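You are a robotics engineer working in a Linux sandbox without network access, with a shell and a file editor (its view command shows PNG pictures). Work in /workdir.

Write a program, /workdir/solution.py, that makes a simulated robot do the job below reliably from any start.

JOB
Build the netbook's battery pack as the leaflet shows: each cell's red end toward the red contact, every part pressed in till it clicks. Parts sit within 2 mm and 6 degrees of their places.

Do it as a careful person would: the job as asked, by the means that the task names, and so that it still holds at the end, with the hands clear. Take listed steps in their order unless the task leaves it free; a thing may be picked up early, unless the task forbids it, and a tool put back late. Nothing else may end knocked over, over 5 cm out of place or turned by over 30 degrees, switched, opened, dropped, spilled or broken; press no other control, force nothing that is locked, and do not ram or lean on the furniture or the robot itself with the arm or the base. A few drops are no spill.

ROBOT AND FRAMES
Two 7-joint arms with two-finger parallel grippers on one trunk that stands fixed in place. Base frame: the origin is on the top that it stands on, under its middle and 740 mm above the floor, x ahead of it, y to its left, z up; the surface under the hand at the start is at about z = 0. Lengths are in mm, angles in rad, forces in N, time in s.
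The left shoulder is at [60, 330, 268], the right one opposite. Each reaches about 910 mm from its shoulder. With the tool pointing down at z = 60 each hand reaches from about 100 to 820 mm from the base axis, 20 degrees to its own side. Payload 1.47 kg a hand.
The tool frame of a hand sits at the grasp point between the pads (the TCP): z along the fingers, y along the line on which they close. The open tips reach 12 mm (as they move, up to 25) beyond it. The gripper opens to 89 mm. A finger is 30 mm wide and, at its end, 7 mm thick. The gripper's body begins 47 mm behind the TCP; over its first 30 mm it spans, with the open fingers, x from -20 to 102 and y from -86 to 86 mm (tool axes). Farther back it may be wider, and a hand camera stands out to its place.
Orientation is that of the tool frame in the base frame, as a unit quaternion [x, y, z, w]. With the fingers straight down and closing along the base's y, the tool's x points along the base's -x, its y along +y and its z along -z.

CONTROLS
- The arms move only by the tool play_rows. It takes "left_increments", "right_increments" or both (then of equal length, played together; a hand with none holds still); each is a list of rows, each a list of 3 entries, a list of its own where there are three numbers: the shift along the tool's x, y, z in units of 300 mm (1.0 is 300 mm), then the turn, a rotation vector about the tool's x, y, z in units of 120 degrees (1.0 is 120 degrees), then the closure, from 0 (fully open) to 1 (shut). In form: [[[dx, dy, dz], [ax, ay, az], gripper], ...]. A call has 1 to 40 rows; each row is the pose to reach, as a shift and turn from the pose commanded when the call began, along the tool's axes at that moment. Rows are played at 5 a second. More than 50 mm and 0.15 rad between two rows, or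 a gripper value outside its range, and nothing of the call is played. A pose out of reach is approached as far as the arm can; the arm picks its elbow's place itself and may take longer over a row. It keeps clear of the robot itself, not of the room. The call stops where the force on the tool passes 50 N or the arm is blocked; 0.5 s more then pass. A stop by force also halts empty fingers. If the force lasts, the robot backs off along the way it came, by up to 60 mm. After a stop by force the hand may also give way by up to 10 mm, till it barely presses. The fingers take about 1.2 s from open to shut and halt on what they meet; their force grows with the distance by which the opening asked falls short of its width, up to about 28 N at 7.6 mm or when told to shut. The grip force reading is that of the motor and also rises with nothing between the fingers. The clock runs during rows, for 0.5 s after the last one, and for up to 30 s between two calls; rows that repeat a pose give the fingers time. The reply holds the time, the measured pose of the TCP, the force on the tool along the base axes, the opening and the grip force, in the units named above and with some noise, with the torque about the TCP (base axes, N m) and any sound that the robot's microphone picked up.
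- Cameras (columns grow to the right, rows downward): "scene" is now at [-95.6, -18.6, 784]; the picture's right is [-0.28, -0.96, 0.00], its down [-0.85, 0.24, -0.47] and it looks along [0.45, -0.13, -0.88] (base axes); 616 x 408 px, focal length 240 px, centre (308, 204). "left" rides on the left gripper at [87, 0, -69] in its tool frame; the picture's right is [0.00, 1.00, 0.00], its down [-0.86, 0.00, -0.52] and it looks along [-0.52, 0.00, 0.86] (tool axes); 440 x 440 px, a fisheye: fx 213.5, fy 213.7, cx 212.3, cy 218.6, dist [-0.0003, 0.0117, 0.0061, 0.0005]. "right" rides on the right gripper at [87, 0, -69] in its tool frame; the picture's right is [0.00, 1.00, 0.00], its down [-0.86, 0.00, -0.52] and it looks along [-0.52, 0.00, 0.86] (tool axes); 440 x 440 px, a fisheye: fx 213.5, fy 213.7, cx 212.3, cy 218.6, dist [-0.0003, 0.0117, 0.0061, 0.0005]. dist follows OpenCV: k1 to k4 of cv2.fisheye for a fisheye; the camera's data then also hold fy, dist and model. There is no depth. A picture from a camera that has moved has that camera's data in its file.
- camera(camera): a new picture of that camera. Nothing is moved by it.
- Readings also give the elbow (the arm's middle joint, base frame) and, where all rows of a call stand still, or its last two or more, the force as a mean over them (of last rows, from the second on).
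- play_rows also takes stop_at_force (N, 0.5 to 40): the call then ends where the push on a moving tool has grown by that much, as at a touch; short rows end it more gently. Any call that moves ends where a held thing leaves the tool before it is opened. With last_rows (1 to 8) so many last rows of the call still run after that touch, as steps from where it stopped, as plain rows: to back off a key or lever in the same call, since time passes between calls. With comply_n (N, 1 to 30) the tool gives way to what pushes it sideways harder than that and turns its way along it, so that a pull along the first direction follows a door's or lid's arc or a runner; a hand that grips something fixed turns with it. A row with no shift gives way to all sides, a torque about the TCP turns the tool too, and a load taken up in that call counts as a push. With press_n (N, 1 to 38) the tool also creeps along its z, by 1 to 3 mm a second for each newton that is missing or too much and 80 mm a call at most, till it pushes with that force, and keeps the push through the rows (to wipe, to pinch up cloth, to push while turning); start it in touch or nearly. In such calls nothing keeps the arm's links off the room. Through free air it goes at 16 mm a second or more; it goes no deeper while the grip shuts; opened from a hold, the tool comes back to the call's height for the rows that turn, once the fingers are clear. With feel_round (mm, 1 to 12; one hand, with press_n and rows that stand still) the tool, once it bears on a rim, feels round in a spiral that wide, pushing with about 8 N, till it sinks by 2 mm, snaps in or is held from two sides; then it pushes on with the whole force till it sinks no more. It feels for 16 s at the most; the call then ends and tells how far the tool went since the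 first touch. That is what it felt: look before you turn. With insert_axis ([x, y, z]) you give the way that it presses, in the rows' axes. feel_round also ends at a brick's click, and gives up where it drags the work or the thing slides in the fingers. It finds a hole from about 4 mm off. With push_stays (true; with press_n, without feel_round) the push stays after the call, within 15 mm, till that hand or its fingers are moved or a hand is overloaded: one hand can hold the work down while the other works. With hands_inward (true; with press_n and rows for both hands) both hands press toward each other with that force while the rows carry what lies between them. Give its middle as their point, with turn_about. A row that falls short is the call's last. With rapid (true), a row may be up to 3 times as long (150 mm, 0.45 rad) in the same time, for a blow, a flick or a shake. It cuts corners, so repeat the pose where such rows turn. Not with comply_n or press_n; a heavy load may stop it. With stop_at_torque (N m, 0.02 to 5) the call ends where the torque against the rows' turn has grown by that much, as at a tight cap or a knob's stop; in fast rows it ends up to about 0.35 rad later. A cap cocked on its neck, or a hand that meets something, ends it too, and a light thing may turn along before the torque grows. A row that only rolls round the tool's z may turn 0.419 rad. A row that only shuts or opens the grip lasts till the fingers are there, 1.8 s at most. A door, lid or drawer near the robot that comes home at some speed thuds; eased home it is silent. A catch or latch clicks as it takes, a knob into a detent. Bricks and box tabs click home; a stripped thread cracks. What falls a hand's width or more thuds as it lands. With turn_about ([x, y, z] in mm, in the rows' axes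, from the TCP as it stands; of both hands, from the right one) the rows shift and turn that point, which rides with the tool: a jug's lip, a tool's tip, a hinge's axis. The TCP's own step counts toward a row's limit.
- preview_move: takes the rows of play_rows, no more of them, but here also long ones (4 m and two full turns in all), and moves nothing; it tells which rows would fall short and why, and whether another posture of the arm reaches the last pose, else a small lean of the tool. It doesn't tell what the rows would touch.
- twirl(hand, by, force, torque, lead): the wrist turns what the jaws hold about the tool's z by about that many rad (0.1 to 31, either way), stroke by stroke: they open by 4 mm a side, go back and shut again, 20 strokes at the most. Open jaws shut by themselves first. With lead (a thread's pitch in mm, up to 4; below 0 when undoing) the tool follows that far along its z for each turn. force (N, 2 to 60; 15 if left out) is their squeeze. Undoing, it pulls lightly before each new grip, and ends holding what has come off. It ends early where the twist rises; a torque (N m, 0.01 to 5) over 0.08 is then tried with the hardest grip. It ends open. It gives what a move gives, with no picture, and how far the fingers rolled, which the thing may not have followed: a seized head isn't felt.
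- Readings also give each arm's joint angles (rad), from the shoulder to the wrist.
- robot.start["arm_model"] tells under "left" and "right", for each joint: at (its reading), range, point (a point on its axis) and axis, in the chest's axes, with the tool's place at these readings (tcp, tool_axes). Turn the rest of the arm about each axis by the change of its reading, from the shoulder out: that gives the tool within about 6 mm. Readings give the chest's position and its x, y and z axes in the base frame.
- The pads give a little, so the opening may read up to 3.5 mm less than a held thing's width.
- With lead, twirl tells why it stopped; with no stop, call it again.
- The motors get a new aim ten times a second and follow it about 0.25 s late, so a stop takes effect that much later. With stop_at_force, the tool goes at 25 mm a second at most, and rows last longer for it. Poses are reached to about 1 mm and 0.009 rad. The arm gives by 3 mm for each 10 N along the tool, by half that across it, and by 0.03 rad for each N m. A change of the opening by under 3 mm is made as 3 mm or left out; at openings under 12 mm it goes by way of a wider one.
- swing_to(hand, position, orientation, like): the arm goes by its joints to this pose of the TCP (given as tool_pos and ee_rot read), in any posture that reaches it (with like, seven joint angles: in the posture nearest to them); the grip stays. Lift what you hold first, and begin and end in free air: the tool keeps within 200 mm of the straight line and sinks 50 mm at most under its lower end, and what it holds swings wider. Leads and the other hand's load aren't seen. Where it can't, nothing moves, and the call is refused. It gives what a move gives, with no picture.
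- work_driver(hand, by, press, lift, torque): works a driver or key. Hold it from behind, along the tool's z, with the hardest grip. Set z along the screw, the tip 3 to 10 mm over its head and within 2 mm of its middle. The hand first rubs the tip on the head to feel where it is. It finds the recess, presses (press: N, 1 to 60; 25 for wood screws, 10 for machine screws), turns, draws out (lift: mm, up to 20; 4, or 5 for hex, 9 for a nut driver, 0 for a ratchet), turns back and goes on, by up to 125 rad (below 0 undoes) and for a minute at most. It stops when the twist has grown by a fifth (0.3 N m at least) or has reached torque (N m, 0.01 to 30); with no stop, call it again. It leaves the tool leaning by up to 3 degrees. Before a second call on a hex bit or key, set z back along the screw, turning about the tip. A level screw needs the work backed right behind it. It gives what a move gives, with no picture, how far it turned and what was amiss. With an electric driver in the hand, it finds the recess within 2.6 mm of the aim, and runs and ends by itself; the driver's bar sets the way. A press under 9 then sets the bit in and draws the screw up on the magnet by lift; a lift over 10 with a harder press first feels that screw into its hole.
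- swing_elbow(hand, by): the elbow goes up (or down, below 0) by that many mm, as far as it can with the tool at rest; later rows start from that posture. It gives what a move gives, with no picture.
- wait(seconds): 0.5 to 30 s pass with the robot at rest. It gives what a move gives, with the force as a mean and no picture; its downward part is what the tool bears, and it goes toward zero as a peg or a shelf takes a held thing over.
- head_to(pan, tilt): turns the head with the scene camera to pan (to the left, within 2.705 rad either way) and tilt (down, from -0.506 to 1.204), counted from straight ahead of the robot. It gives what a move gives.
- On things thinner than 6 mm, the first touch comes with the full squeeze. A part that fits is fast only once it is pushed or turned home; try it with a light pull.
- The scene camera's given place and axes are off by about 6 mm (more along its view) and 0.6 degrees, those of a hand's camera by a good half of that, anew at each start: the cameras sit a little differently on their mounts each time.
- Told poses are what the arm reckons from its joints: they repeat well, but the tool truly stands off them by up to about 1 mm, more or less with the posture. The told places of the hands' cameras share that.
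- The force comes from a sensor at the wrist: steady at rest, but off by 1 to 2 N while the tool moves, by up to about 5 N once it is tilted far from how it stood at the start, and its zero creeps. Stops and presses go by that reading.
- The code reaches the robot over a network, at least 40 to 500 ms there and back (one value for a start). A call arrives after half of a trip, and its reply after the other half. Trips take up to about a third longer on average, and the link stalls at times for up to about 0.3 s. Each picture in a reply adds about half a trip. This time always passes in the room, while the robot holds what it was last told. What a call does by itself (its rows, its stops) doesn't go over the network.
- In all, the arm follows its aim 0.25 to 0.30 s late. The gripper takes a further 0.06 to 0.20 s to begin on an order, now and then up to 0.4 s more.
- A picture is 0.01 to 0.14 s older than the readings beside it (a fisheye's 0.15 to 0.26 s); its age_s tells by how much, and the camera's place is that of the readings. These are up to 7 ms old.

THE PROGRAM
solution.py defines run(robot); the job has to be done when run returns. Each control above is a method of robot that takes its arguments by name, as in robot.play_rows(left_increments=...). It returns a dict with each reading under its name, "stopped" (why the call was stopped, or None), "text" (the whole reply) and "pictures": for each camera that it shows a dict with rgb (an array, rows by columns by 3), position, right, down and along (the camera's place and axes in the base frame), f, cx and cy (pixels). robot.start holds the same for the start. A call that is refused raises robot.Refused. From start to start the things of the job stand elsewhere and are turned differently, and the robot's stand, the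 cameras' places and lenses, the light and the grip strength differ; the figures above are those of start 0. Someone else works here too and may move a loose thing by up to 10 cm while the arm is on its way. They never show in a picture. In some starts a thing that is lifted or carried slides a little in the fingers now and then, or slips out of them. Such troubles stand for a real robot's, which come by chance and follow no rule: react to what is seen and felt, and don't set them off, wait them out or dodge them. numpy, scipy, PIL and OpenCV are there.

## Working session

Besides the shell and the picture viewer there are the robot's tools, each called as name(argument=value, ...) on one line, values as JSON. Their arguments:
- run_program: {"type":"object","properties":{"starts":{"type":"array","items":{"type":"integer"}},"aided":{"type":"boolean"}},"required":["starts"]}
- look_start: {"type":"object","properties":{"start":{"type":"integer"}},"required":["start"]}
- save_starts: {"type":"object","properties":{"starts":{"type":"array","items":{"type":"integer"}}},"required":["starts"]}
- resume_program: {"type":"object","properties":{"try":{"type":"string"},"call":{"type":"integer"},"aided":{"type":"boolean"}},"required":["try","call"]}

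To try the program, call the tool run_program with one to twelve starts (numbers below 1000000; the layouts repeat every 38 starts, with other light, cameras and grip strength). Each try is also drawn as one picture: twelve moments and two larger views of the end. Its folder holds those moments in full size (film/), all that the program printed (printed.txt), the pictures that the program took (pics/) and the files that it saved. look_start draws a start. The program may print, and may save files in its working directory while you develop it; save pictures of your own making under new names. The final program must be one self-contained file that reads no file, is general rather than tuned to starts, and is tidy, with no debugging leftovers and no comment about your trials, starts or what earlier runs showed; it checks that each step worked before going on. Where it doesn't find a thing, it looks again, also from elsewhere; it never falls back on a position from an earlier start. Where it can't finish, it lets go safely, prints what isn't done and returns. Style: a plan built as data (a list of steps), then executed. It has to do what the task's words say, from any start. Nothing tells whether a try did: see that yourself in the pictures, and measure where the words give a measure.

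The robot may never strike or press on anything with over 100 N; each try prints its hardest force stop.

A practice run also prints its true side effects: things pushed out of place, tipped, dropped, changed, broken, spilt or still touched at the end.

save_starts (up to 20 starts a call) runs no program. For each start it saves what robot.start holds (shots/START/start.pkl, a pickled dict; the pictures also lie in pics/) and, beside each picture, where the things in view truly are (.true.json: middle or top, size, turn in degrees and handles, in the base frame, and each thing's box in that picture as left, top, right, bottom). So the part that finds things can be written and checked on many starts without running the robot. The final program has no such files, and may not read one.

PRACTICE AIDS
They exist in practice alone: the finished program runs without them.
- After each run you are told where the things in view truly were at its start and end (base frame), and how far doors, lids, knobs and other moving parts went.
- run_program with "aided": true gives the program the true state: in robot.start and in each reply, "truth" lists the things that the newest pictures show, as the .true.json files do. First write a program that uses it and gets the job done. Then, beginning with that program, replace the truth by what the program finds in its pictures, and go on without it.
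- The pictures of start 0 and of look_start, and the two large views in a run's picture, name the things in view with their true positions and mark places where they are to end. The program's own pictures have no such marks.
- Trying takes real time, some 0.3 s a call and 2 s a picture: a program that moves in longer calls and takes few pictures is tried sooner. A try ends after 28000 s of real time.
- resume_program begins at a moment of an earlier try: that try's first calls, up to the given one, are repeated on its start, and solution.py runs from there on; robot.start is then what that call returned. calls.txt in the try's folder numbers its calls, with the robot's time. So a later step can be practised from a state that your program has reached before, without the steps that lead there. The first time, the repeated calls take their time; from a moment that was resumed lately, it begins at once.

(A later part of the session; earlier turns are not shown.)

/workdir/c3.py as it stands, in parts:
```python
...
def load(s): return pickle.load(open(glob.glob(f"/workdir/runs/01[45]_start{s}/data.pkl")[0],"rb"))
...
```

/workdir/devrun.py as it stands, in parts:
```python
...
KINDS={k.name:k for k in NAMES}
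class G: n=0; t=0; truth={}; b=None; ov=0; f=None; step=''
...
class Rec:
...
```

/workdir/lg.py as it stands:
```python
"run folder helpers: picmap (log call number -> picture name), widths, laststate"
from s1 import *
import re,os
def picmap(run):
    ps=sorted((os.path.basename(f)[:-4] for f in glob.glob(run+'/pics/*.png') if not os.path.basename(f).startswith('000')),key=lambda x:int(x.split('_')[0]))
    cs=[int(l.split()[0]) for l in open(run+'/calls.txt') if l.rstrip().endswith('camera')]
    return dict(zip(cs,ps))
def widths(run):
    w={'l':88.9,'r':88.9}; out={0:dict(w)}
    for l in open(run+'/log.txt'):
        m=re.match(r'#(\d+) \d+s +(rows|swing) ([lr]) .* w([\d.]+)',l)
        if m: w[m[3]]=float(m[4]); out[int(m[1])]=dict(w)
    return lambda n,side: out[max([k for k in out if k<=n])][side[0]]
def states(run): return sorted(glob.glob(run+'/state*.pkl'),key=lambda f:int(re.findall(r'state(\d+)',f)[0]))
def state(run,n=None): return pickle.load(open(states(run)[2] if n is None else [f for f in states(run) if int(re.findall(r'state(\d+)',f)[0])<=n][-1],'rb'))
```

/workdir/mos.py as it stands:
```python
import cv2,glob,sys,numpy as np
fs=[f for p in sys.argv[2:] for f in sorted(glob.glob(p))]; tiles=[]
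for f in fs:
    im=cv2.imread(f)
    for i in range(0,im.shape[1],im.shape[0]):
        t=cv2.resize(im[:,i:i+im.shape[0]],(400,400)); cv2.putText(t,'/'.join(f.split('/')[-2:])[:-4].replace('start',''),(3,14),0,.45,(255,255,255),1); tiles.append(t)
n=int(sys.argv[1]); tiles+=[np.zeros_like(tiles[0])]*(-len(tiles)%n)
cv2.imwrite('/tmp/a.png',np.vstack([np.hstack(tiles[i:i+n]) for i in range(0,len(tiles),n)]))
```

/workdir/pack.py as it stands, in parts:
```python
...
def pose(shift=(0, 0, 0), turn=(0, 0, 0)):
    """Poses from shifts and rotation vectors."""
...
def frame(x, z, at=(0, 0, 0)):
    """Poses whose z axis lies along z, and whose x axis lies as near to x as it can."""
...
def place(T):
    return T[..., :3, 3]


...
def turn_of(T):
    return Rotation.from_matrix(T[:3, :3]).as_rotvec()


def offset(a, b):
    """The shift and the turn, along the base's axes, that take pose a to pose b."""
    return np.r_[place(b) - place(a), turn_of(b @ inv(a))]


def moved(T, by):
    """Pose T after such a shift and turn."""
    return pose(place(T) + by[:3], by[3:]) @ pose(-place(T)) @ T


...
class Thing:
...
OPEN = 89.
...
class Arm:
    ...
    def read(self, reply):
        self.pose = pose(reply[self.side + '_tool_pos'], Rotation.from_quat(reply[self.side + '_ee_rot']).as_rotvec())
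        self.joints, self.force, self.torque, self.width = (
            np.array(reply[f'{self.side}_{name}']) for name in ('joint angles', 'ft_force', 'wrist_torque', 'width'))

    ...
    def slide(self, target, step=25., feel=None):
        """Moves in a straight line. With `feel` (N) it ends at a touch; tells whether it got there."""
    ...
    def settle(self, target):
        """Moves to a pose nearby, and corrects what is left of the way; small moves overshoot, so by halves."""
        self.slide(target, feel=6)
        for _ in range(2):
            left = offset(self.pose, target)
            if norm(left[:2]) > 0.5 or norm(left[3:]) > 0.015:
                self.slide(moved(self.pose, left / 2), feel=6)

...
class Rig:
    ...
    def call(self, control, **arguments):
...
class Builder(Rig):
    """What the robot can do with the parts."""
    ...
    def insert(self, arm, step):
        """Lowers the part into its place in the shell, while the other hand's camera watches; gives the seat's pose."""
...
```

```bash
cd /workdir && for s in 3 40; do grep -E "=====|snap|feel 5" runs/023_start$s/log.txt | awk '/=====/{sub(/ cpu.*/,""); sub(/.*===== /,""); if($0!=n) printf "\n%s:", $0; n=$0; next} {match($0,/-> \[[^]]*\] F\[[^]]*\]/); s=substr($0,RSTART+3,RLENGTH-3); split(s,a,/[][, F]+/); printf " (%s z%s F%s,%s,%s%s)", ($0~/feel 5/?"ins":($0~/d\[-?0.0, -?0.0, -?0.0\]/?"open":"push")), a[4],a[5],a[6],a[7],($0~/snap/?" SNAP":"")}'; done
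```

```text
protection board: (ins z52.6 F0.1,-0.3,1.3) (push z56.6 F0.7,0.1,11.8 SNAP)
blade connector: (ins z54.0 F0.4,0.2,0.2) (ins z49.8 F0.2,0.6,0.4) (push z56.9 F0.1,12.2,23.0 SNAP)
black contact: (ins z58.2 F0.2,-0.3,0.4) (push z56.4 F-2.0,-1.1,10.5 SNAP)
red contact: (ins z59.3 F0.2,-0.2,0.3) (push z57.6 F0.2,-0.3,0.0 SNAP)
left link: (ins z60.6 F0.2,-0.1,0.5) (ins z55.8 F0.2,-0.3,1.4) (push z56.5 F0.2,-1.0,5.3 SNAP)
right link: (ins z52.4 F0.5,-0.5,1.2) (push z56.4 F-1.3,-1.8,12.2 SNAP)
left back cell: (ins z64.9 F0.3,0.0,0.7) (ins z47.9 F0.2,0.3,-0.2) (push z55.7 F-0.6,0.2,4.1 SNAP)
middle back cell: (ins z48.6 F0.4,0.6,0.0) (push z55.9 F0.7,0.3,1.3 SNAP)
right back cell: (ins z48.4 F0.5,0.1,-0.2) (push z55.8 F0.4,-0.3,1.3 SNAP)
left front cell: (ins z59.0 F0.3,0.0,0.2) (push z55.3 F-0.5,-2.9,17.7 SNAP)
middle front cell: (ins z58.6 F0.5,0.0,0.3) (push z56.0 F1.7,-1.7,5.4 SNAP)
right front cell: (ins z58.8 F0.1,-0.3,0.5) (push z55.7 F-2.3,-1.9,9.4 SNAP)
lid: (ins z50.3 F0.3,-0.6,3.4) (push z59.6 F-4.1,1.0,21.0 SNAP)
protection board: (ins z53.2 F-0.9,-0.5,3.1) (push z57.0 F-2.0,0.0,9.6 SNAP)
blade connector: (ins z57.1 F-0.3,0.7,0.0) (ins z52.4 F-0.2,1.1,0.6) (push z57.5 F-1.7,1.9,13.0 SNAP)
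black contact: (ins z59.0 F-0.6,-0.1,-0.2) (push z58.1 F-0.3,-0.2,-0.4 SNAP)
red contact: (ins z58.7 F-0.1,-1.0,1.1) (push z57.1 F-1.5,0.7,6.8 SNAP)
left link: (ins z61.1 F-0.8,-0.3,-0.4) (ins z61.4 F-0.6,-0.4,-0.5) (ins z60.8 F-0.9,-0.4,0.0) (ins z61.8 F-0.7,-0.2,0.3) (ins z62.2 F-0.7,-0.7,0.0) (ins z56.3 F-1.0,-0.2,0.8) (push z57.3 F-1.1,0.3,5.9 SNAP)
right link: (ins z54.2 F-1.4,-0.4,0.6) (push z57.2 F-0.6,-0.6,9.5 SNAP)
left back cell: (ins z48.3 F-0.9,0.0,0.7) (push z56.1 F-2.3,-6.8,17.3 SNAP)
middle back cell: (ins z62.1 F-0.5,-0.9,0.8) (ins z49.5 F-0.3,-0.6,-0.1) (push z56.2 F-0.7,1.0,10.5 SNAP)
right back cell: (ins z65.1 F-0.7,-1.0,0.2) (ins z65.8 F-1.2,-1.7,0.4) (ins z52.5 F0.0,-3.0,-0.2) (ins z66.1 F-0.6,-0.5,0.6) (ins z63.2 F-0.7,-3.7,0.9) (ins z65.6 F-0.4,-1.0,-0.2) (ins z52.8 F-0.1,-2.9,-0.6) (ins z49.4 F-0.5,-3.4,2.0) (push z56.5 F-0.4,-0.1,1.8 SNAP)
left front cell: (ins z58.0 F-0.5,-0.3,0.2) (push z56.5 F0.4,0.2,2.8 SNAP)
middle front cell: (ins z63.2 F-0.9,2.1,-0.3) (ins z65.6 F-0.2,1.9,-0.2) (ins z65.6 F-0.3,1.9,0.4) (ins z58.4 F0.0,1.1,-0.7) (push z56.8 F-0.6,1.8,5.9 SNAP)
right front cell: (ins z58.9 F-0.5,-0.6,0.0) (push z56.7 F-0.6,-0.6,1.6 SNAP)
lid: (ins z49.6 F-1.0,-0.7,1.4) (push z60.4 F-4.4,-2.6,16.4 SNAP)
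```

```bash
cd /workdir && ls runs/023_start40/ov0[5-8]*gauge* | tr '\n' ' ' | sed 's/runs.023_start40.//g'; grep -hE "=====.*cell|gauge sup" runs/023_start{3,40}/log.txt | awk '/=====/{c=1;next} c' | sed -E 's/body.*//' | tail -32 | cut -c1-120; python3 mos.py 4 'runs/023_start40/ov0638*' 'runs/023_start40/ov0646*' 'runs/023_start40/ov07[4-9]*gauge*' 'runs/023_start40/ov080*gauge*'
```

```text
ov0551_gauge.jpg ov0590_gauge.jpg ov0602_gauge.jpg ov0638_gauge.jpg ov0646_gauge.jpg ov0656_gauge.jpg ov0668_gauge.jpg ov0677_gauge.jpg ov0687_gauge.jpg ov0701_gauge.jpg ov0709_gauge.jpg ov0745_gauge.jpg ov0805_gauge.jpg ov0815_gauge.jpg ov0827_gauge.jpg ov0835_gauge.jpg ov0875_gauge.jpg #251 383s   gauge sup [0.64, 0.31] moved [-0.0, -1.4, 1.4, -2.0, -0.1, -0.3] err[2.1, -1.5, 1.0] true yaw150.0 tilt46 le
#266 401s   gauge sup [0.63, 0.31] moved [0.0, -0.5, 0.4, -0.8, 0.0, 0.1] err[2.6, -1.8, 0.8] true yaw150.0 tilt47 lens[
#281 419s   gauge sup [0.61, 0.31] moved [0.0, 0.1, -0.1, -0.7, -0.0, -0.1] err[2.4, -2.0, 0.8] true yaw150.0 tilt47 len
#313 466s   gauge sup [0.5, 0.23] moved [-0.0, -0.7, -0.9, -2.3, -0.1, 0.0] err[-0.3, 0.3, -0.8] true yaw-91.0 tilt45 le
#329 489s   gauge sup [0.31, 0.45] moved [-0.1, -0.6, 0.7, -0.4, 0.1, 0.1] err[0.9, -0.3, -0.1] true yaw-90.0 tilt2 
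#370 552s   gauge sup [0.35, 0.34] moved [0.0, -1.3, 1.6, -3.1, 0.0, -0.2] err[1.9, -1.8, 1.1] true yaw150.0 tilt45 lens
#386 576s   gauge sup [0.43, 0.41] moved [1.0, 0.4, -2.2, 0.9, -1.1, 0.2] err[0.1, 0.3, 0.7] true yaw-90.0 tilt3 
#398 586s   gauge sup [0.4, 0.44] moved [0.1, 0.1, -0.3, 0.9, 0.2, -0.4] err[-0.4, 0.3, 0.4] true yaw-90.0 tilt2 
#409 596s   gauge sup [0.46, 0.45] moved [-0.1, 0.1, -0.0, 0.6, -0.3, -0.2] err[0.1, 0.5, 0.4] true yaw-90.0 tilt2 
#417 603s   gauge sup [0.49, 0.43] moved [-0.0, 0.1, 0.3, 0.4, -0.8, -0.4] err[0.4, -0.1, 0.2] true yaw-90.0 tilt2 
#427 612s   gauge sup [0.6, 0.44] moved [-0.2, 0.1, -0.2, 0.2, 0.9, -0.1] err[0.5, 0.4, 0.2] true yaw-90.0 tilt3 
#437 621s   gauge sup [0.58, 0.44] moved [0.1, -0.0, -0.1, 0.3, 0.2, -0.1] err[-0.3, -0.3, -0.1] true yaw-89.0 tilt1 
#479 674s   gauge sup [0.55, 0.43] moved [0.0, -1.4, -0.9, 1.1, 0.3, 0.5] err[0.3, -0.8, -0.9] true yaw151.0 tilt61 lens
#494 699s   gauge sup [0.45, 0.39] moved [0.8, -0.0, 0.7, 0.0, -1.5, -0.3] err[0.3, 0.5, 0.3] true yaw-90.0 tilt1 
#551 812s   gauge sup [0.73, 0.34] moved [-1.0, -0.3, 1.5, 0.0, 0.2, -0.0] err[0.0, 0.8, 0.2] true yaw-90.0 tilt117 
#590 872s   gauge sup [0.42, 0.19] moved [3.4, -0.1, 1.9, 0.0, -1.6, -0.5] err[0.1, -2.0, 0.3] true yaw-90.0 tilt10 
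#602 882s   gauge sup [0.62, 0.35] moved [-1.5, 0.2, -0.4, 0.0, 5.4, 0.5] err[-0.0, -0.3, 0.3] true yaw-89.0 tilt10 
#638 939s   gauge sup [0.58, 0.16] moved [2.5, 0.1, 0.5, -0.0, 2.7, 0.0] err[-0.2, -1.7, 0.7] true yaw-90.0 tilt10 
#646 946s   gauge sup [0.54, 0.14] moved [0.6, 0.1, 0.2, -0.0, 1.6, 0.2] err[0.2, -2.8, -0.1] true yaw-90.0 tilt10 
#656 954s   gauge sup [0.63, 0.28] moved [-0.3, -0.2, 0.4, -0.0, 1.0, -0.1] err[-0.1, -2.0, 0.5] true yaw-90.0 tilt11 
#668 965s   gauge sup [0.58, 0.21] moved [-0.2, 0.1, -0.7, -0.0, -1.4, 0.2] err[0.4, -1.3, 0.6] true yaw-90.0 tilt11 
#677 972s   gauge sup [0.62, 0.26] moved [0.5, 0.0, 0.8, -0.0, 1.9, 0.1] err[-0.5, -2.4, 0.7] true yaw-90.0 tilt11 
#687 980s   gauge sup [0.58, 0.24] moved [0.1, -0.0, -0.2, 0.0, -0.5, -0.1] err[-0.2, -1.8, 0.7] true yaw-90.0 tilt11 
#701 1000s   gauge sup [0.57, 0.25] moved [-0.5, -0.0, 1.0, -0.0, 1.6, 0.1] err[-0.1, -1.8, 1.6] true yaw-90.0 tilt11 
#709 1009s   gauge sup [0.59, 0.3] moved [-0.8, -0.1, -0.6, -0.0, -2.0, 0.0] err[-0.0, -0.4, 1.8] true yaw-90.0 tilt12 
#745 1068s   gauge sup [0.58, 0.45] moved [0.6, -0.4, -1.2, 0.0, 2.5, -0.1] err[-0.8, 0.7, -1.8] true yaw-90.0 tilt173 
#805 1169s   gauge sup [0.54, 0.6] moved [-0.1, 0.2, -0.2, 0.0, 0.3, 0.0] err[-0.2, 0.9, -0.0] true yaw-90.0 tilt10 
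#815 1177s   gauge sup [0.56, 0.64] moved [-0.2, 0.2, -1.2, 0.0, -2.6, 0.1] err[-0.1, 0.4, -0.8] true yaw-90.0 tilt9 
#827 1187s   gauge sup [0.58, 0.63] moved [-0.1, -0.2, 0.8, -0.0, 1.4, -0.0] err[0.3, 1.3, -0.6] true yaw-90.0 tilt9 
#835 1193s   gauge sup [0.57, 0.59] moved [0.3, -0.1, 0.4, -0.0, 1.1, -0.1] err[0.2, 0.7, 0.3] true yaw-90.0 tilt10 
#875 1250s   gauge sup [0.71, 0.61] moved [0.6, -0.2, 1.1, -0.0, 0.3, -0.3] err[-0.5, -0.0, -0.0] true yaw-91.0 tilt11 
#907 1292s   gauge sup [0.89, 0.54] moved [-0.2, 0.2, 0.1, 0.3, 0.0, -0.1] err[-0.3, 0.4, 0.1] true yaw-90.0 tilt0 
```

View /tmp/a.png

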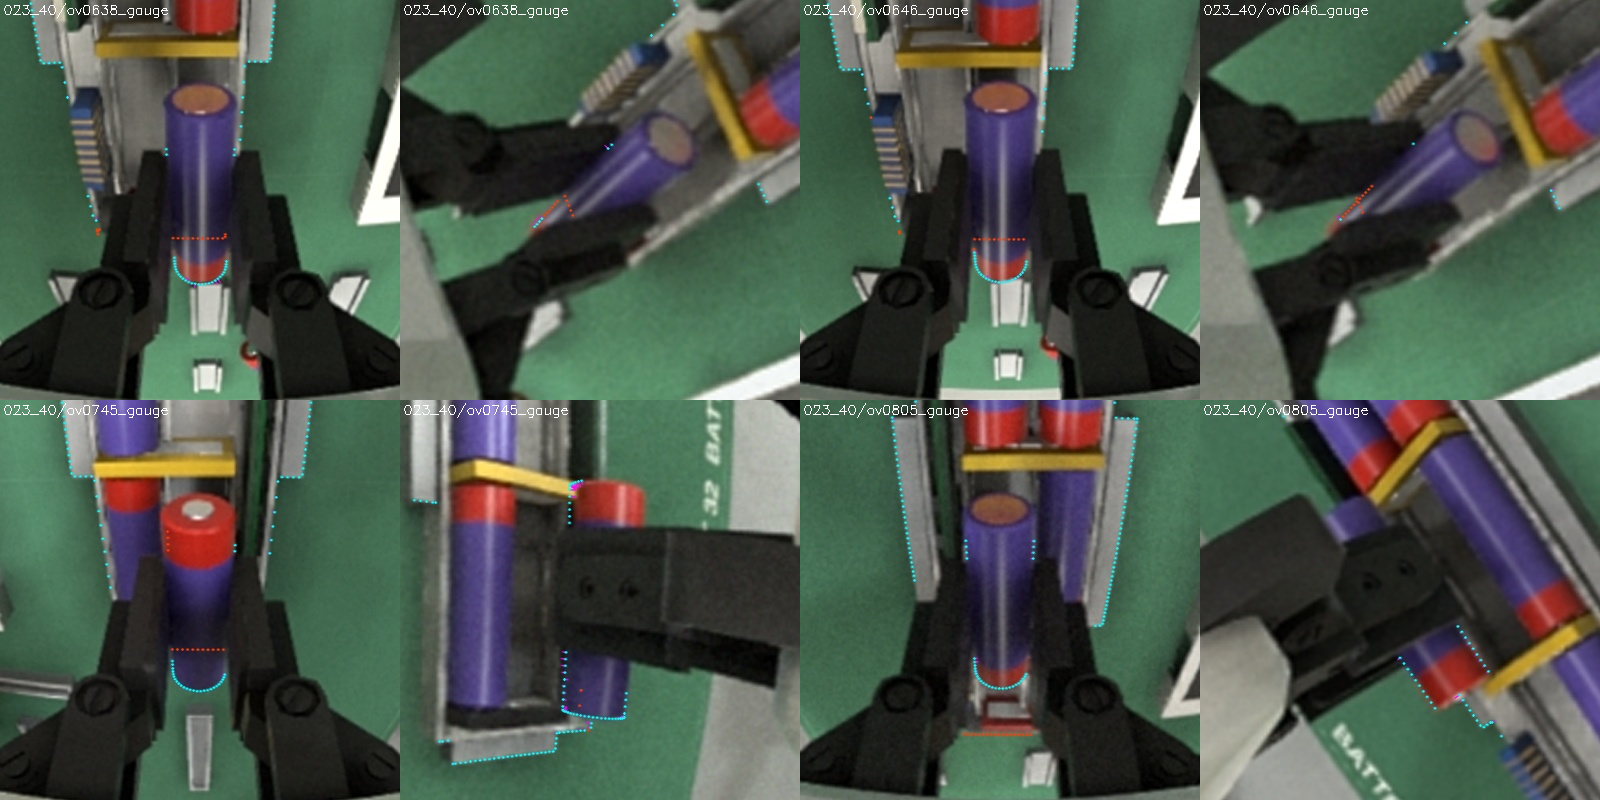

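```bash
cd /workdir && awk '/^#(38[6-9]|39[0-9]|4[0-4][0-9]) /' runs/023_start40/log.txt | grep -B1 -E "feel 5" | grep -v "^--" | sed -E 's/lens.*//; s/stopped in row/stop/; s/\(right.*//' | cut -c1-150; python3 - <<'E'
import pickle,numpy as np
np.set_printoptions(suppress=True,precision=2)
from lg import *
for r in (2,3,4,40):
    st=state(f'runs/023_start{r}'); print(place(st['shell']),np.degrees(turn_of(st['shell']))[2])
st=state('runs/023_start40',380); print(st['hold'][1][1])
E
python3 mos.py 4 'runs/023_start40/ov0398*' 'runs/023_start40/ov0417*'
```

```text
#392 582s    rows r n1 d[-0.3, 0.1, 0.2] a[0.1, 0.0, 0.1] feel 6 -> [336.5, -9.1, 66.9] F[-0.7, -0.2, 0.1] w5.2 
#393 583s    rows r n5 d[0.7, -0.4, 12.6] a[0.2, 0.0, 0.1] feel 5 -> [336.1, -8.7, 61.1] F[-0.8, -0.3, -0.4] w5.2 stop 4 
#403 591s    rows r n1 d[-0.3, 0.1, 0.3] a[0.2, -0.0, 0.1] feel 6 -> [337.2, -10.0, 66.5] F[-0.8, -0.5, -0.1] w5.2 
#404 592s    rows r n4 d[1.1, -0.0, 11.9] a[0.3, -0.2, 0.3] feel 5 -> [336.0, -9.0, 61.4] F[-0.6, -0.4, -0.5] w5.2 stop 4 
#411 598s    rows r n1 d[0.4, -0.6, 10.5] a[0.2, -0.0, 0.2] feel 6 -> [337.2, -9.6, 66.6] F[-0.2, -0.5, -0.2] w5.2 
#412 600s    rows r n5 d[0.6, -0.7, 12.0] a[0.2, 0.1, 0.2] feel 5 -> [336.2, -9.9, 60.8] F[-0.9, -0.4, 0.0] w5.2 stop 5 
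#421 607s    rows r n1 d[-0.3, 0.0, 0.0] a[0.1, 0.2, -0.2] feel 6 -> [334.6, -10.0, 66.6] F[-0.4, -0.3, 0.1] w5.2 
#422 609s    rows r n5 d[0.5, -0.5, 12.3] a[0.2, -0.3, 0.2] feel 5 -> [335.2, -9.5, 61.8] F[-0.7, -0.2, 0.3] w5.2 stop 4 
#431 616s    rows r n1 d[0.9, -0.7, 9.3] a[0.1, 0.0, 0.2] feel 6 -> [335.6, -9.1, 67.1] F[-0.8, -0.4, -0.2] w5.2 
#432 617s    rows r n5 d[0.0, -0.4, 12.7] a[-0.0, 0.0, -0.2] feel 5 -> [335.6, -9.3, 62.2] F[-0.7, -0.7, 0.0] w5.2 stop 4 
#441 625s    rows r n1 d[-0.1, -0.9, 9.6] a[0.2, -0.2, 0.2] feel 6 -> [335.9, -11.1, 67.1] F[-0.8, -0.5, 0.1] w5.2 
#442 627s    rows r n5 d[0.0, -0.6, 12.5] a[-0.1, 0.1, -0.2] feel 5 -> [336.1, -10.5, 56.3] F[-1.0, -0.2, 0.8] w5.2 stop 5 
[329.65 -45.1   -0.  ] -0.015037738666029251
[279.64 -95.4    0.  ] -0.045300202010258216
[329.94 -45.07   0.  ] -0.00027028429888233525
[330.16 -44.97  -0.  ] 0.027039690171318118
[[ 1.    0.   -0.   -0.18]
 [ 0.   -1.    0.    0.  ]
 [-0.   -0.   -1.   29.1 ]
 [ 0.    0.    0.    1.  ]]
```

View /tmp/a.png

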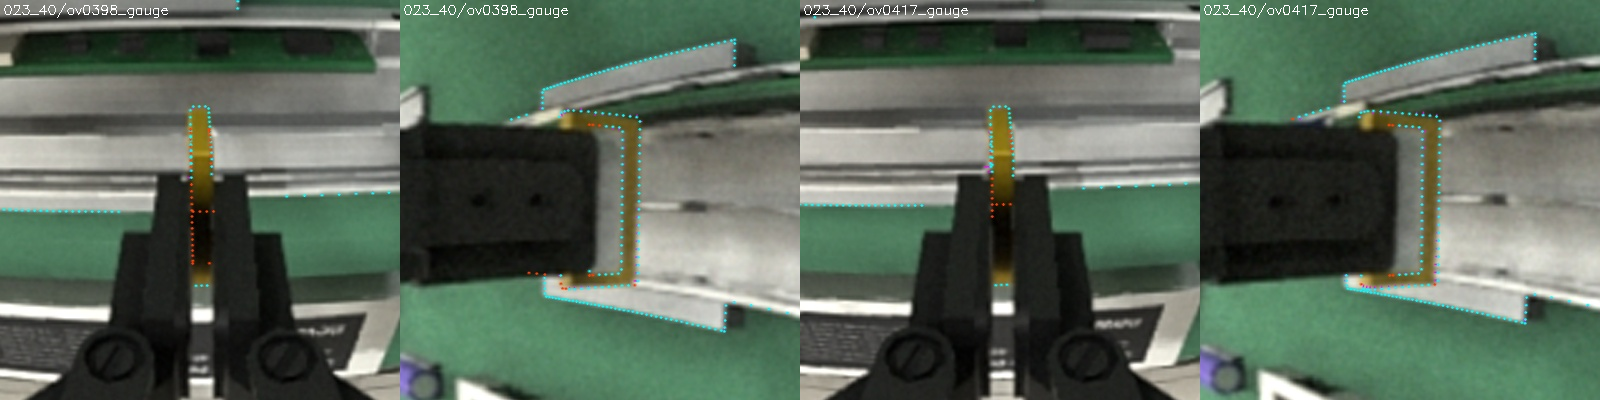

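```bash
cd /workdir && grep -c REFUSED runs/023_start40/log.txt; grep -n REFUSED runs/023_start40/log.txt | cut -c1-260; sed -n 390,394p runs/023_start40/calls.txt; ls runs/023_start40/state3[5-9]* runs/023_start40/state6[0-4]*
cat > tr.py <<'E'
"test helper: a Builder on the live robot from a saved state"
import sys; sys.path.insert(0,'/workdir')
import devrun,pickle
from devrun import *
def live(robot,f):
    rec=Rec(robot); st=pickle.load(open(f,'rb')); now=robot.start; rec.start=st['start']; b=Builder(rec); G.n=st['n']
    B=b.bench; B.board,B.shell,B.leaflet=st['board'],st['shell'],st['leaflet']; B.things=[Thing(KINDS[n],p,s) for n,p,s in st['things']]
    for a,(m,p),(l,h,g,k) in zip(b.arms,st['mounts'],st['hold']):
        a.mount.pose,a.mount.prior=m,p; a.read(now); a.load=l and Thing(KINDS[l],np.eye(4)); a.held,a.asked=h,k
    return b
def rows(arm,target,n,**k):
    by=offset(arm.pose,target); st=[inv(arm.pose)@moved(arm.pose,by*(i+1)/n) for i in range(n)]
    R=[[(place(s)/300).tolist(),(turn_of(s)/radians(120)).tolist(),float(np.clip(1-arm.asked/OPEN,0,1))] for s in st]
    return arm.call('play_rows',**{arm.side+'_increments':R},**k)
E
cat > solution.py <<'E'
import sys; sys.path.insert(0,'/workdir')
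from tr import *
def run(robot):
    b=live(robot,'/workdir/runs/023_start40/state378.pkl'); a=b.arms[1]
    T0=a.pose.copy(); T0[:3,3]=(335.9,-9.4,66.5)
    for mode,kw in (('A',dict(comply_n=1,stop_at_force=8)),('B',dict(comply_n=2,stop_at_force=12)),('C',dict(stop_at_force=12))):
        for off in ((0,0),(0,1.3),(0,-1.3),(1.3,0),(-1.3,0),(0,2.3)):
            T=pose((*off,0))@T0; a.slide(T,step=5); a.settle(T); p=place(a.pose-T0)
            rep=rows(a,pose(-10*Z)@T,5,**kw)
            print(mode,off,'from',r(p[:2]),'to',r(place(a.pose-T0)),'F',r(a.force),'turn',r(offset(T0,a.pose)[3:]*57),'stop' if rep['stopped'] else '')
            a.slide(pose((T0[2,3]-a.pose[2,3])*Z)@a.pose,step=4)
    T=pose((0,2.5,0))@T0; a.slide(T,step=5); a.settle(T); rows(a,pose(-10*Z)@T,5,stop_at_force=4); print(r(place(a.pose-T0)))
    rep=rows(a,a.pose,2,press_n=5,feel_round=3); print(rep['text'][:700]); print(r(place(a.pose-T0)),r(a.force))
E
```

```text
1
765:#778 1120s REFUSED swing_to it found no way there; nothing moved [327.6, 139.9, 291.8] [0.85, -0.13, 0.0, 2.35, -1.42, -0.15, 0.67]
390 579.9 s play_rows
391 580.7 s play_rows
392 581.5 s play_rows
393 582.9 s play_rows
394 584.1 s play_rows
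runs/023_start40/state363.pkl
runs/023_start40/state377.pkl
runs/023_start40/state616.pkl
runs/023_start40/state632.pkl
runs/023_start40/state64.pkl
```

```bash
cd /workdir && sed -i 's/state378/state377/' solution.py
```

```text
(no output)
```

resume_program(try="023_start40", call=392, aided=true)

```text
start 40: the program ran to its end; ended at 678 s after 88 calls; force stops 0; side effects: pack link1 is still touched; picture: runs/024_start40/film.png
truly, at the start (base frame, mm): black contact middle [416.0, 148.0, 15.0], turned -106.0 degrees; link contact middle [358.0, 137.0, 15.0], turned -21.0 degrees; link contact middle [417.0, 248.0, 15.0], turned -108.0 degrees; red contact middle [325.0, 293.0, 15.0], turned -157.0 degrees; lithium cell middle [424.0, -240.0, 26.0], turned -90.0 degrees; lithium cell middle [392.0, -313.0, 21.0], turned 118.0 degrees; lithium cell middle [349.0, -240.0, 26.0], turned -90.0 degrees; lithium cell middle [488.0, -394.0, 21.0], turned 151.0 degrees; lithium cell middle [175.0, -166.0, 9.0], turned -83.0 degrees; lithium cell middle [227.0, -402.0, 21.0], turned 9.0 degrees; protection board middle [440.0, 203.0, 15.0], turned 5.0 degrees; blade connector middle [264.0, -27.0, 15.0], turned -37.0 degrees; battery lid middle [440.0, -45.0, 19.0], turned -90.0 degrees; battery leaflet middle [605.0, -45.0, 133.0], turned -90.0 degrees; battery shell middle [330.0, -45.0, 23.0], turned -90.0 degrees; green work board middle [340.0, -45.0, 10.0], turned -90.0 degrees
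truly, at the end (base frame, mm): black contact middle [336.0, 63.0, 24.0], turned -89.0 degrees; link contact middle [336.0, -8.0, 25.0], turned -90.0 degrees; link contact middle [417.0, 248.0, 15.0], turned -108.0 degrees; red contact middle [336.0, -152.0, 24.0], turned -90.0 degrees; lithium cell middle [424.0, -240.0, 26.0], turned -90.0 degrees; lithium cell middle [392.0, -313.0, 21.0], turned 117.0 degrees; lithium cell middle [349.0, -240.0, 26.0], turned -90.0 degrees; lithium cell middle [488.0, -394.0, 21.0], turned 151.0 degrees; lithium cell middle [175.0, -166.0, 9.0], turned -83.0 degrees; lithium cell middle [227.0, -402.0, 21.0], turned 9.0 degrees; protection board middle [308.0, -20.0, 24.0], turned -90.0 degrees; blade connector middle [308.0, -117.0, 24.0], turned -90.0 degrees; battery lid middle [440.0, -45.0, 19.0], turned -90.0 degrees; battery shell middle [331.0, -45.0, 23.0], turned -90.0 degrees; green work board middle [340.0, -45.0, 10.0], turned -90.0 degrees; battery leaflet middle [605.0, -45.0, 133.0], turned -90.0 degrees
A (0, 0) from [-0.3, 0.2] to [0.2, 0.1, -10.0] F [-1.0, 0.0, 0.5] turn [-0.5, -0.0, 0.1] 
A (0, 1.3) from [0.6, 0.9] to [-0.6, 1.3, -4.3] F [-0.3, -0.7, 0.6] turn [0.0, 0.0, -0.3] stop
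A (0, -1.3) from [0.2, -1.5] to [-0.7, -0.4, -10.2] F [-0.4, 0.0, 1.0] turn [-0.0, -0.0, 0.1] 
A (1.3, 0) from [1.5, 0.3] to [1.0, 0.4, -5.0] F [-0.9, -0.7, 0.2] turn [-0.0, -0.0, 0.1] stop
A (-1.3, 0) from [-1.8, 0.0] to [-0.6, 0.2, -9.7] F [-0.4, -0.4, -0.1] turn [-0.5, 0.0, -0.3] 
A (0, 2.3) from [-0.5, 2.5] to [-0.1, 1.6, -3.4] F [-0.5, -0.5, 0.0] turn [0.0, 0.0, -0.1] stop
B (0, 0) from [-0.4, 0.0] to [-0.6, -0.2, -9.9] F [-0.5, -0.5, -0.1] turn [-0.0, -0.0, 0.5] 
B (0, 1.3) from [0.2, 1.2] to [-0.8, 1.2, -4.6] F [-1.2, -0.8, 0.4] turn [0.0, 0.0, -0.1] stop
B (0, -1.3) from [0.5, -0.9] to [-0.5, -0.7, -9.2] F [-0.6, 2.0, 0.9] turn [0.2, -0.0, 0.0] 
B (1.3, 0) from [0.8, -0.3] to [0.7, 0.1, -9.5] F [-7.7, -1.0, 1.9] turn [-0.0, 0.1, 0.2] 
B (-1.3, 0) from [-1.6, 0.1] to [-0.9, -0.2, -9.6] F [-0.7, -0.3, -0.2] turn [-0.1, -0.0, 0.1] 
B (0, 2.3) from [0.3, 2.0] to [0.1, 1.5, -3.5] F [-1.1, -1.1, 0.2] turn [0.2, -0.0, 0.1] stop
C (0, 0) from [0.1, 0.0] to [0.1, 0.5, -9.9] F [-0.9, -0.9, 0.0] turn [-0.1, 0.0, -0.3] 
C (0, 1.3) from [-0.2, 1.2] to [0.0, 1.3, -4.5] F [-1.0, -0.7, 0.1] turn [-0.2, -0.0, 0.1] stop
C (0, -1.3) from [-0.2, -1.4] to [-0.1, -0.9, -9.7] F [-0.4, 1.8, 0.4] turn [-0.0, -0.2, 0.2] 
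C (1.3, 0) from [1.7, 0.0] to [0.2, 0.1, -9.9] F [-0.9, -0.7, -0.2] turn [-0.1, -0.1, 0.1] 
C (-1.3, 0) from [-1.1, -0.4] to [-1.0, 0.2, -9.8] F [-0.8, -0.5, -0.1] turn [-0.1, 0.1, -0.1] 
C (0, 2.3) from [-0.1, 2.6] to [0.7, 1.8, -3.5] F [-1.1, -0.8, -0.2] turn [-0.1, 0.1, -0.1] stop
[-0.4, 1.9, -3.2]
time_s: 678.4
left_tool_pos: [428.8, 63.1, 104.1]
left_ee_rot: [-0.001, 0.887, -0.463, 0.0]
left_ft_force: [-0.4, 0.3, -1.3]
left_mean force: [-0.47, 0.3, -1.35]
left_wrist_torque: [-0.22, -0.03, 0.08]
left_width: 50.4
left_grip_force: 0.0
left_joint angles: [0.3, 0.15, -0.003, 2.457, 1.466, 0.909, 2.236]
left_elbow: [152.1, 302.0, 549.9]
right_tool_pos: [336.6, -7.3, 56.2]
right_ee_rot: [-0.001, 1.0, 0.011, 0.009]
right_ft_force: [-1.2, -0.5, 0.8]
right_mean force: [-1.87, -2.39, 3.95]
right_wrist_torque: [0.01, -0.05, 0.0]
right_width: 5.6
right_grip_force: 26.9
right_joint angles: [0.716, 0.148, 0.143, 2.436, -0.038, 0.531, -2.253]
right_elbow: [127.1, -261.9, 550.1]
right joints allow a 
[0.7, 2.1, -10.3] [-1.2, -0.5, 0.8]
```

```bash
cd /workdir
cat > solution.py <<'E'
import sys; sys.path.insert(0,'/workdir')
from tr import *
def run(robot):
    b=live(robot,'/workdir/runs/023_start40/state632.pkl'); a=b.arms[1]
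    T0=a.pose.copy(); print(r(T0,2)); T0=frame(T0[:3,0],-Z,(346.2,-114.6,69))
    def truth():
        rep=a.call('camera',camera='right'); T=rep['truth']; T=T['things'] if isinstance(T,dict) else T
        c=min((t for t in T if 'cell' in t['name']),key=lambda t:norm(np.array(t['centre'])-place(a.pose)+(0,0,22))); return r(c['centre']-place(a.pose)),c['tilt'],c['yaw']
    for off in (0,1.2,-1.2,2.5,-2.5,-3.5,3.5):
        T=pose((0,off,0))@T0; a.slide(T,step=5); a.settle(T); p=place(a.pose-T0)
        rep=rows(a,pose(-19*Z)@T,7,stop_at_force=5)
        print(off,'from',r(p[:2]),'to',r(place(a.pose-T0)),'F',r(a.force),'M',r(a.torque,2),'stop' if rep['stopped'] else '')
        if a.pose[2,3]>53:
            rep=rows(a,a.pose,2,press_n=4,feel_round=4); print('   ',[l for l in rep['text'].split('\n') if 'fe' in l and ':' not in l[:18] or 'feel' in l or 'stopped' in l or 'heard' in l]); print('   ',r(place(a.pose-T0)),r(a.force),r(a.torque,2),truth())
        a.slide(pose((T0[2,3]-a.pose[2,3])*Z)@a.pose,step=4)
    print(rep['text'][-600:])
E
```

```text
(no output)
```

resume_program(try="023_start40", call=640, aided=true)

```text
start 40: the program ran to its end; ended at 1028 s after 45 calls; force stops 0; side effects: pack cell1 is still touched; picture: runs/025_start40/film.png
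truly, at the start (base frame, mm): black contact middle [416.0, 148.0, 15.0], turned -106.0 degrees; link contact middle [358.0, 137.0, 15.0], turned -21.0 degrees; link contact middle [417.0, 248.0, 15.0], turned -108.0 degrees; red contact middle [325.0, 293.0, 15.0], turned -157.0 degrees; lithium cell middle [424.0, -240.0, 26.0], turned -90.0 degrees; lithium cell middle [392.0, -313.0, 21.0], turned 118.0 degrees; lithium cell middle [349.0, -240.0, 26.0], turned -90.0 degrees; lithium cell middle [488.0, -394.0, 21.0], turned 151.0 degrees; lithium cell middle [175.0, -166.0, 9.0], turned -83.0 degrees; lithium cell middle [227.0, -402.0, 21.0], turned 9.0 degrees; protection board middle [440.0, 203.0, 15.0], turned 5.0 degrees; blade connector middle [264.0, -27.0, 15.0], turned -37.0 degrees; battery lid middle [440.0, -45.0, 19.0], turned -90.0 degrees; battery leaflet middle [605.0, -45.0, 133.0], turned -90.0 degrees; battery shell middle [330.0, -45.0, 23.0], turned -90.0 degrees; green work board middle [340.0, -45.0, 10.0], turned -90.0 degrees
truly, at the end (base frame, mm): black contact middle [336.0, 63.0, 24.0], turned -89.0 degrees; link contact middle [336.0, -9.0, 24.0], turned -89.0 degrees; link contact middle [336.0, -80.0, 24.0], turned -90.0 degrees; red contact middle [336.0, -152.0, 24.0], turned -90.0 degrees; lithium cell middle [345.0, -116.0, 48.0], turned -90.0 degrees; lithium cell middle [393.0, -312.0, 21.0], turned 117.0 degrees; lithium cell middle [347.0, -45.0, 23.0], turned -90.0 degrees; lithium cell middle [488.0, -394.0, 21.0], turned 151.0 degrees; lithium cell middle [175.0, -166.0, 9.0], turned -83.0 degrees; lithium cell middle [347.0, 27.0, 23.0], turned -90.0 degrees; protection board middle [308.0, -20.0, 24.0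], turned -90.0 degrees; blade connector middle [308.0, -117.0, 24.0], turned -90.0 degrees; battery lid middle [440.0, -45.0, 19.0], turned -90.0 degrees; battery shell middle [330.0, -45.0, 23.0], turned -90.0 degrees; green work board middle [340.0, -45.0, 10.0], turned -90.0 degrees; battery leaflet middle [605.0, -45.0, 133.0], turned -90.0 degrees
[[-0.0, 1.0, -0.01, 346.3], [1.0, 0.0, -0.05, -112.7], [-0.05, -0.01, -1.0, 66.5], [0.0, 0.0, 0.0, 1.0]]
0 from [-0.1, 0.0] to [0.2, 0.1, -5.8] F [0.1, -1.4, -0.6] M [0.01, -0.07, -0.01] stop
    []
    [-1.7, -0.3, -21.2] [-0.4, -8.9, 6.3] [0.02, -0.02, 0.06] ([-0.5, -1.1, -21.8], 10, -90.0)
1.2 from [-0.2, 1.3] to [-0.1, 1.4, -5.2] F [-0.6, -1.0, 0.5] M [0.1, -0.09, -0.01] stop
    ['stopped in row 2 (right hand): it sank and bears again, or is held from two sides; the commanded pose is now the measured one']
    [-0.5, -0.1, -21.0] [-1.0, -0.8, 1.4] [0.1, -0.09, 0.0] ([-0.7, -1.3, -22.0], 10, -90.0)
-1.2 from [-0.1, -0.9] to [-0.2, -1.1, -18.9] F [-0.4, -0.4, 0.1] M [0.08, -0.05, 0.0] 
2.5 from [0.5, 2.0] to [-0.5, 2.5, -4.9] F [-0.5, -0.9, 0.7] M [0.09, -0.08, 0.0] stop
    ['stopped in row 2 (right hand): it sank and bears again, or is held from two sides; the commanded pose is now the measured one']
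    [0.8, -0.3, -20.7] [-0.7, -0.6, 1.5] [0.1, -0.03, 0.0] ([0.0, -1.1, -22.3], 10, -90.0)
-2.5 from [-0.2, -2.2] to [0.1, -2.2, -19.4] F [-0.6, 0.0, -0.1] M [0.02, -0.09, 0.0] 
-3.5 from [-0.2, -3.4] to [0.4, -2.2, -18.0] F [-0.8, 2.3, 1.5] M [0.09, -0.08, -0.02] 
3.5 from [0.1, 3.3] to [-0.7, 3.4, -5.0] F [-0.5, -0.6, 0.9] M [0.06, -0.07, 0.0] stop
    ['stopped in row 2 (right hand): it sank and bears again, or is held from two sides; the commanded pose is now the measured one']
    [-0.6, -0.7, -21.2] [-0.5, -0.5, 0.6] [0.07, -0.13, 0.0] ([-0.6, -0.7, -21.8], 10, -90.0)
n force: [-0.66, -0.67, 3.27]
right_wrist_torque: [0.07, -0.13, 0.0]
right_width: 18.0
right_grip_force: 27.7
right_joint angles: [0.599, 0.003, 0.045, 2.646, 0.003, 0.501, -0.932]
right_elbow: [103.0, -297.9, 561.1]
right joints allow a turn about the tool's z of: [3.84, -2.094]
the right tool went since the first touch: [-0.4, -4.2, -15.9]
chest position: [-0.1, 0.0, 268.0]
chest axes: [[1.0, 0.0, 0.0], [0.0, 1.0, 0.0], [0.0, 0.0, 1.0]]
head pan, tilt: [-0.072, 1.065]
stopped in row 2 (right hand): it sank and bears again, or is held from two sides; the commanded pose is now the measured one
```

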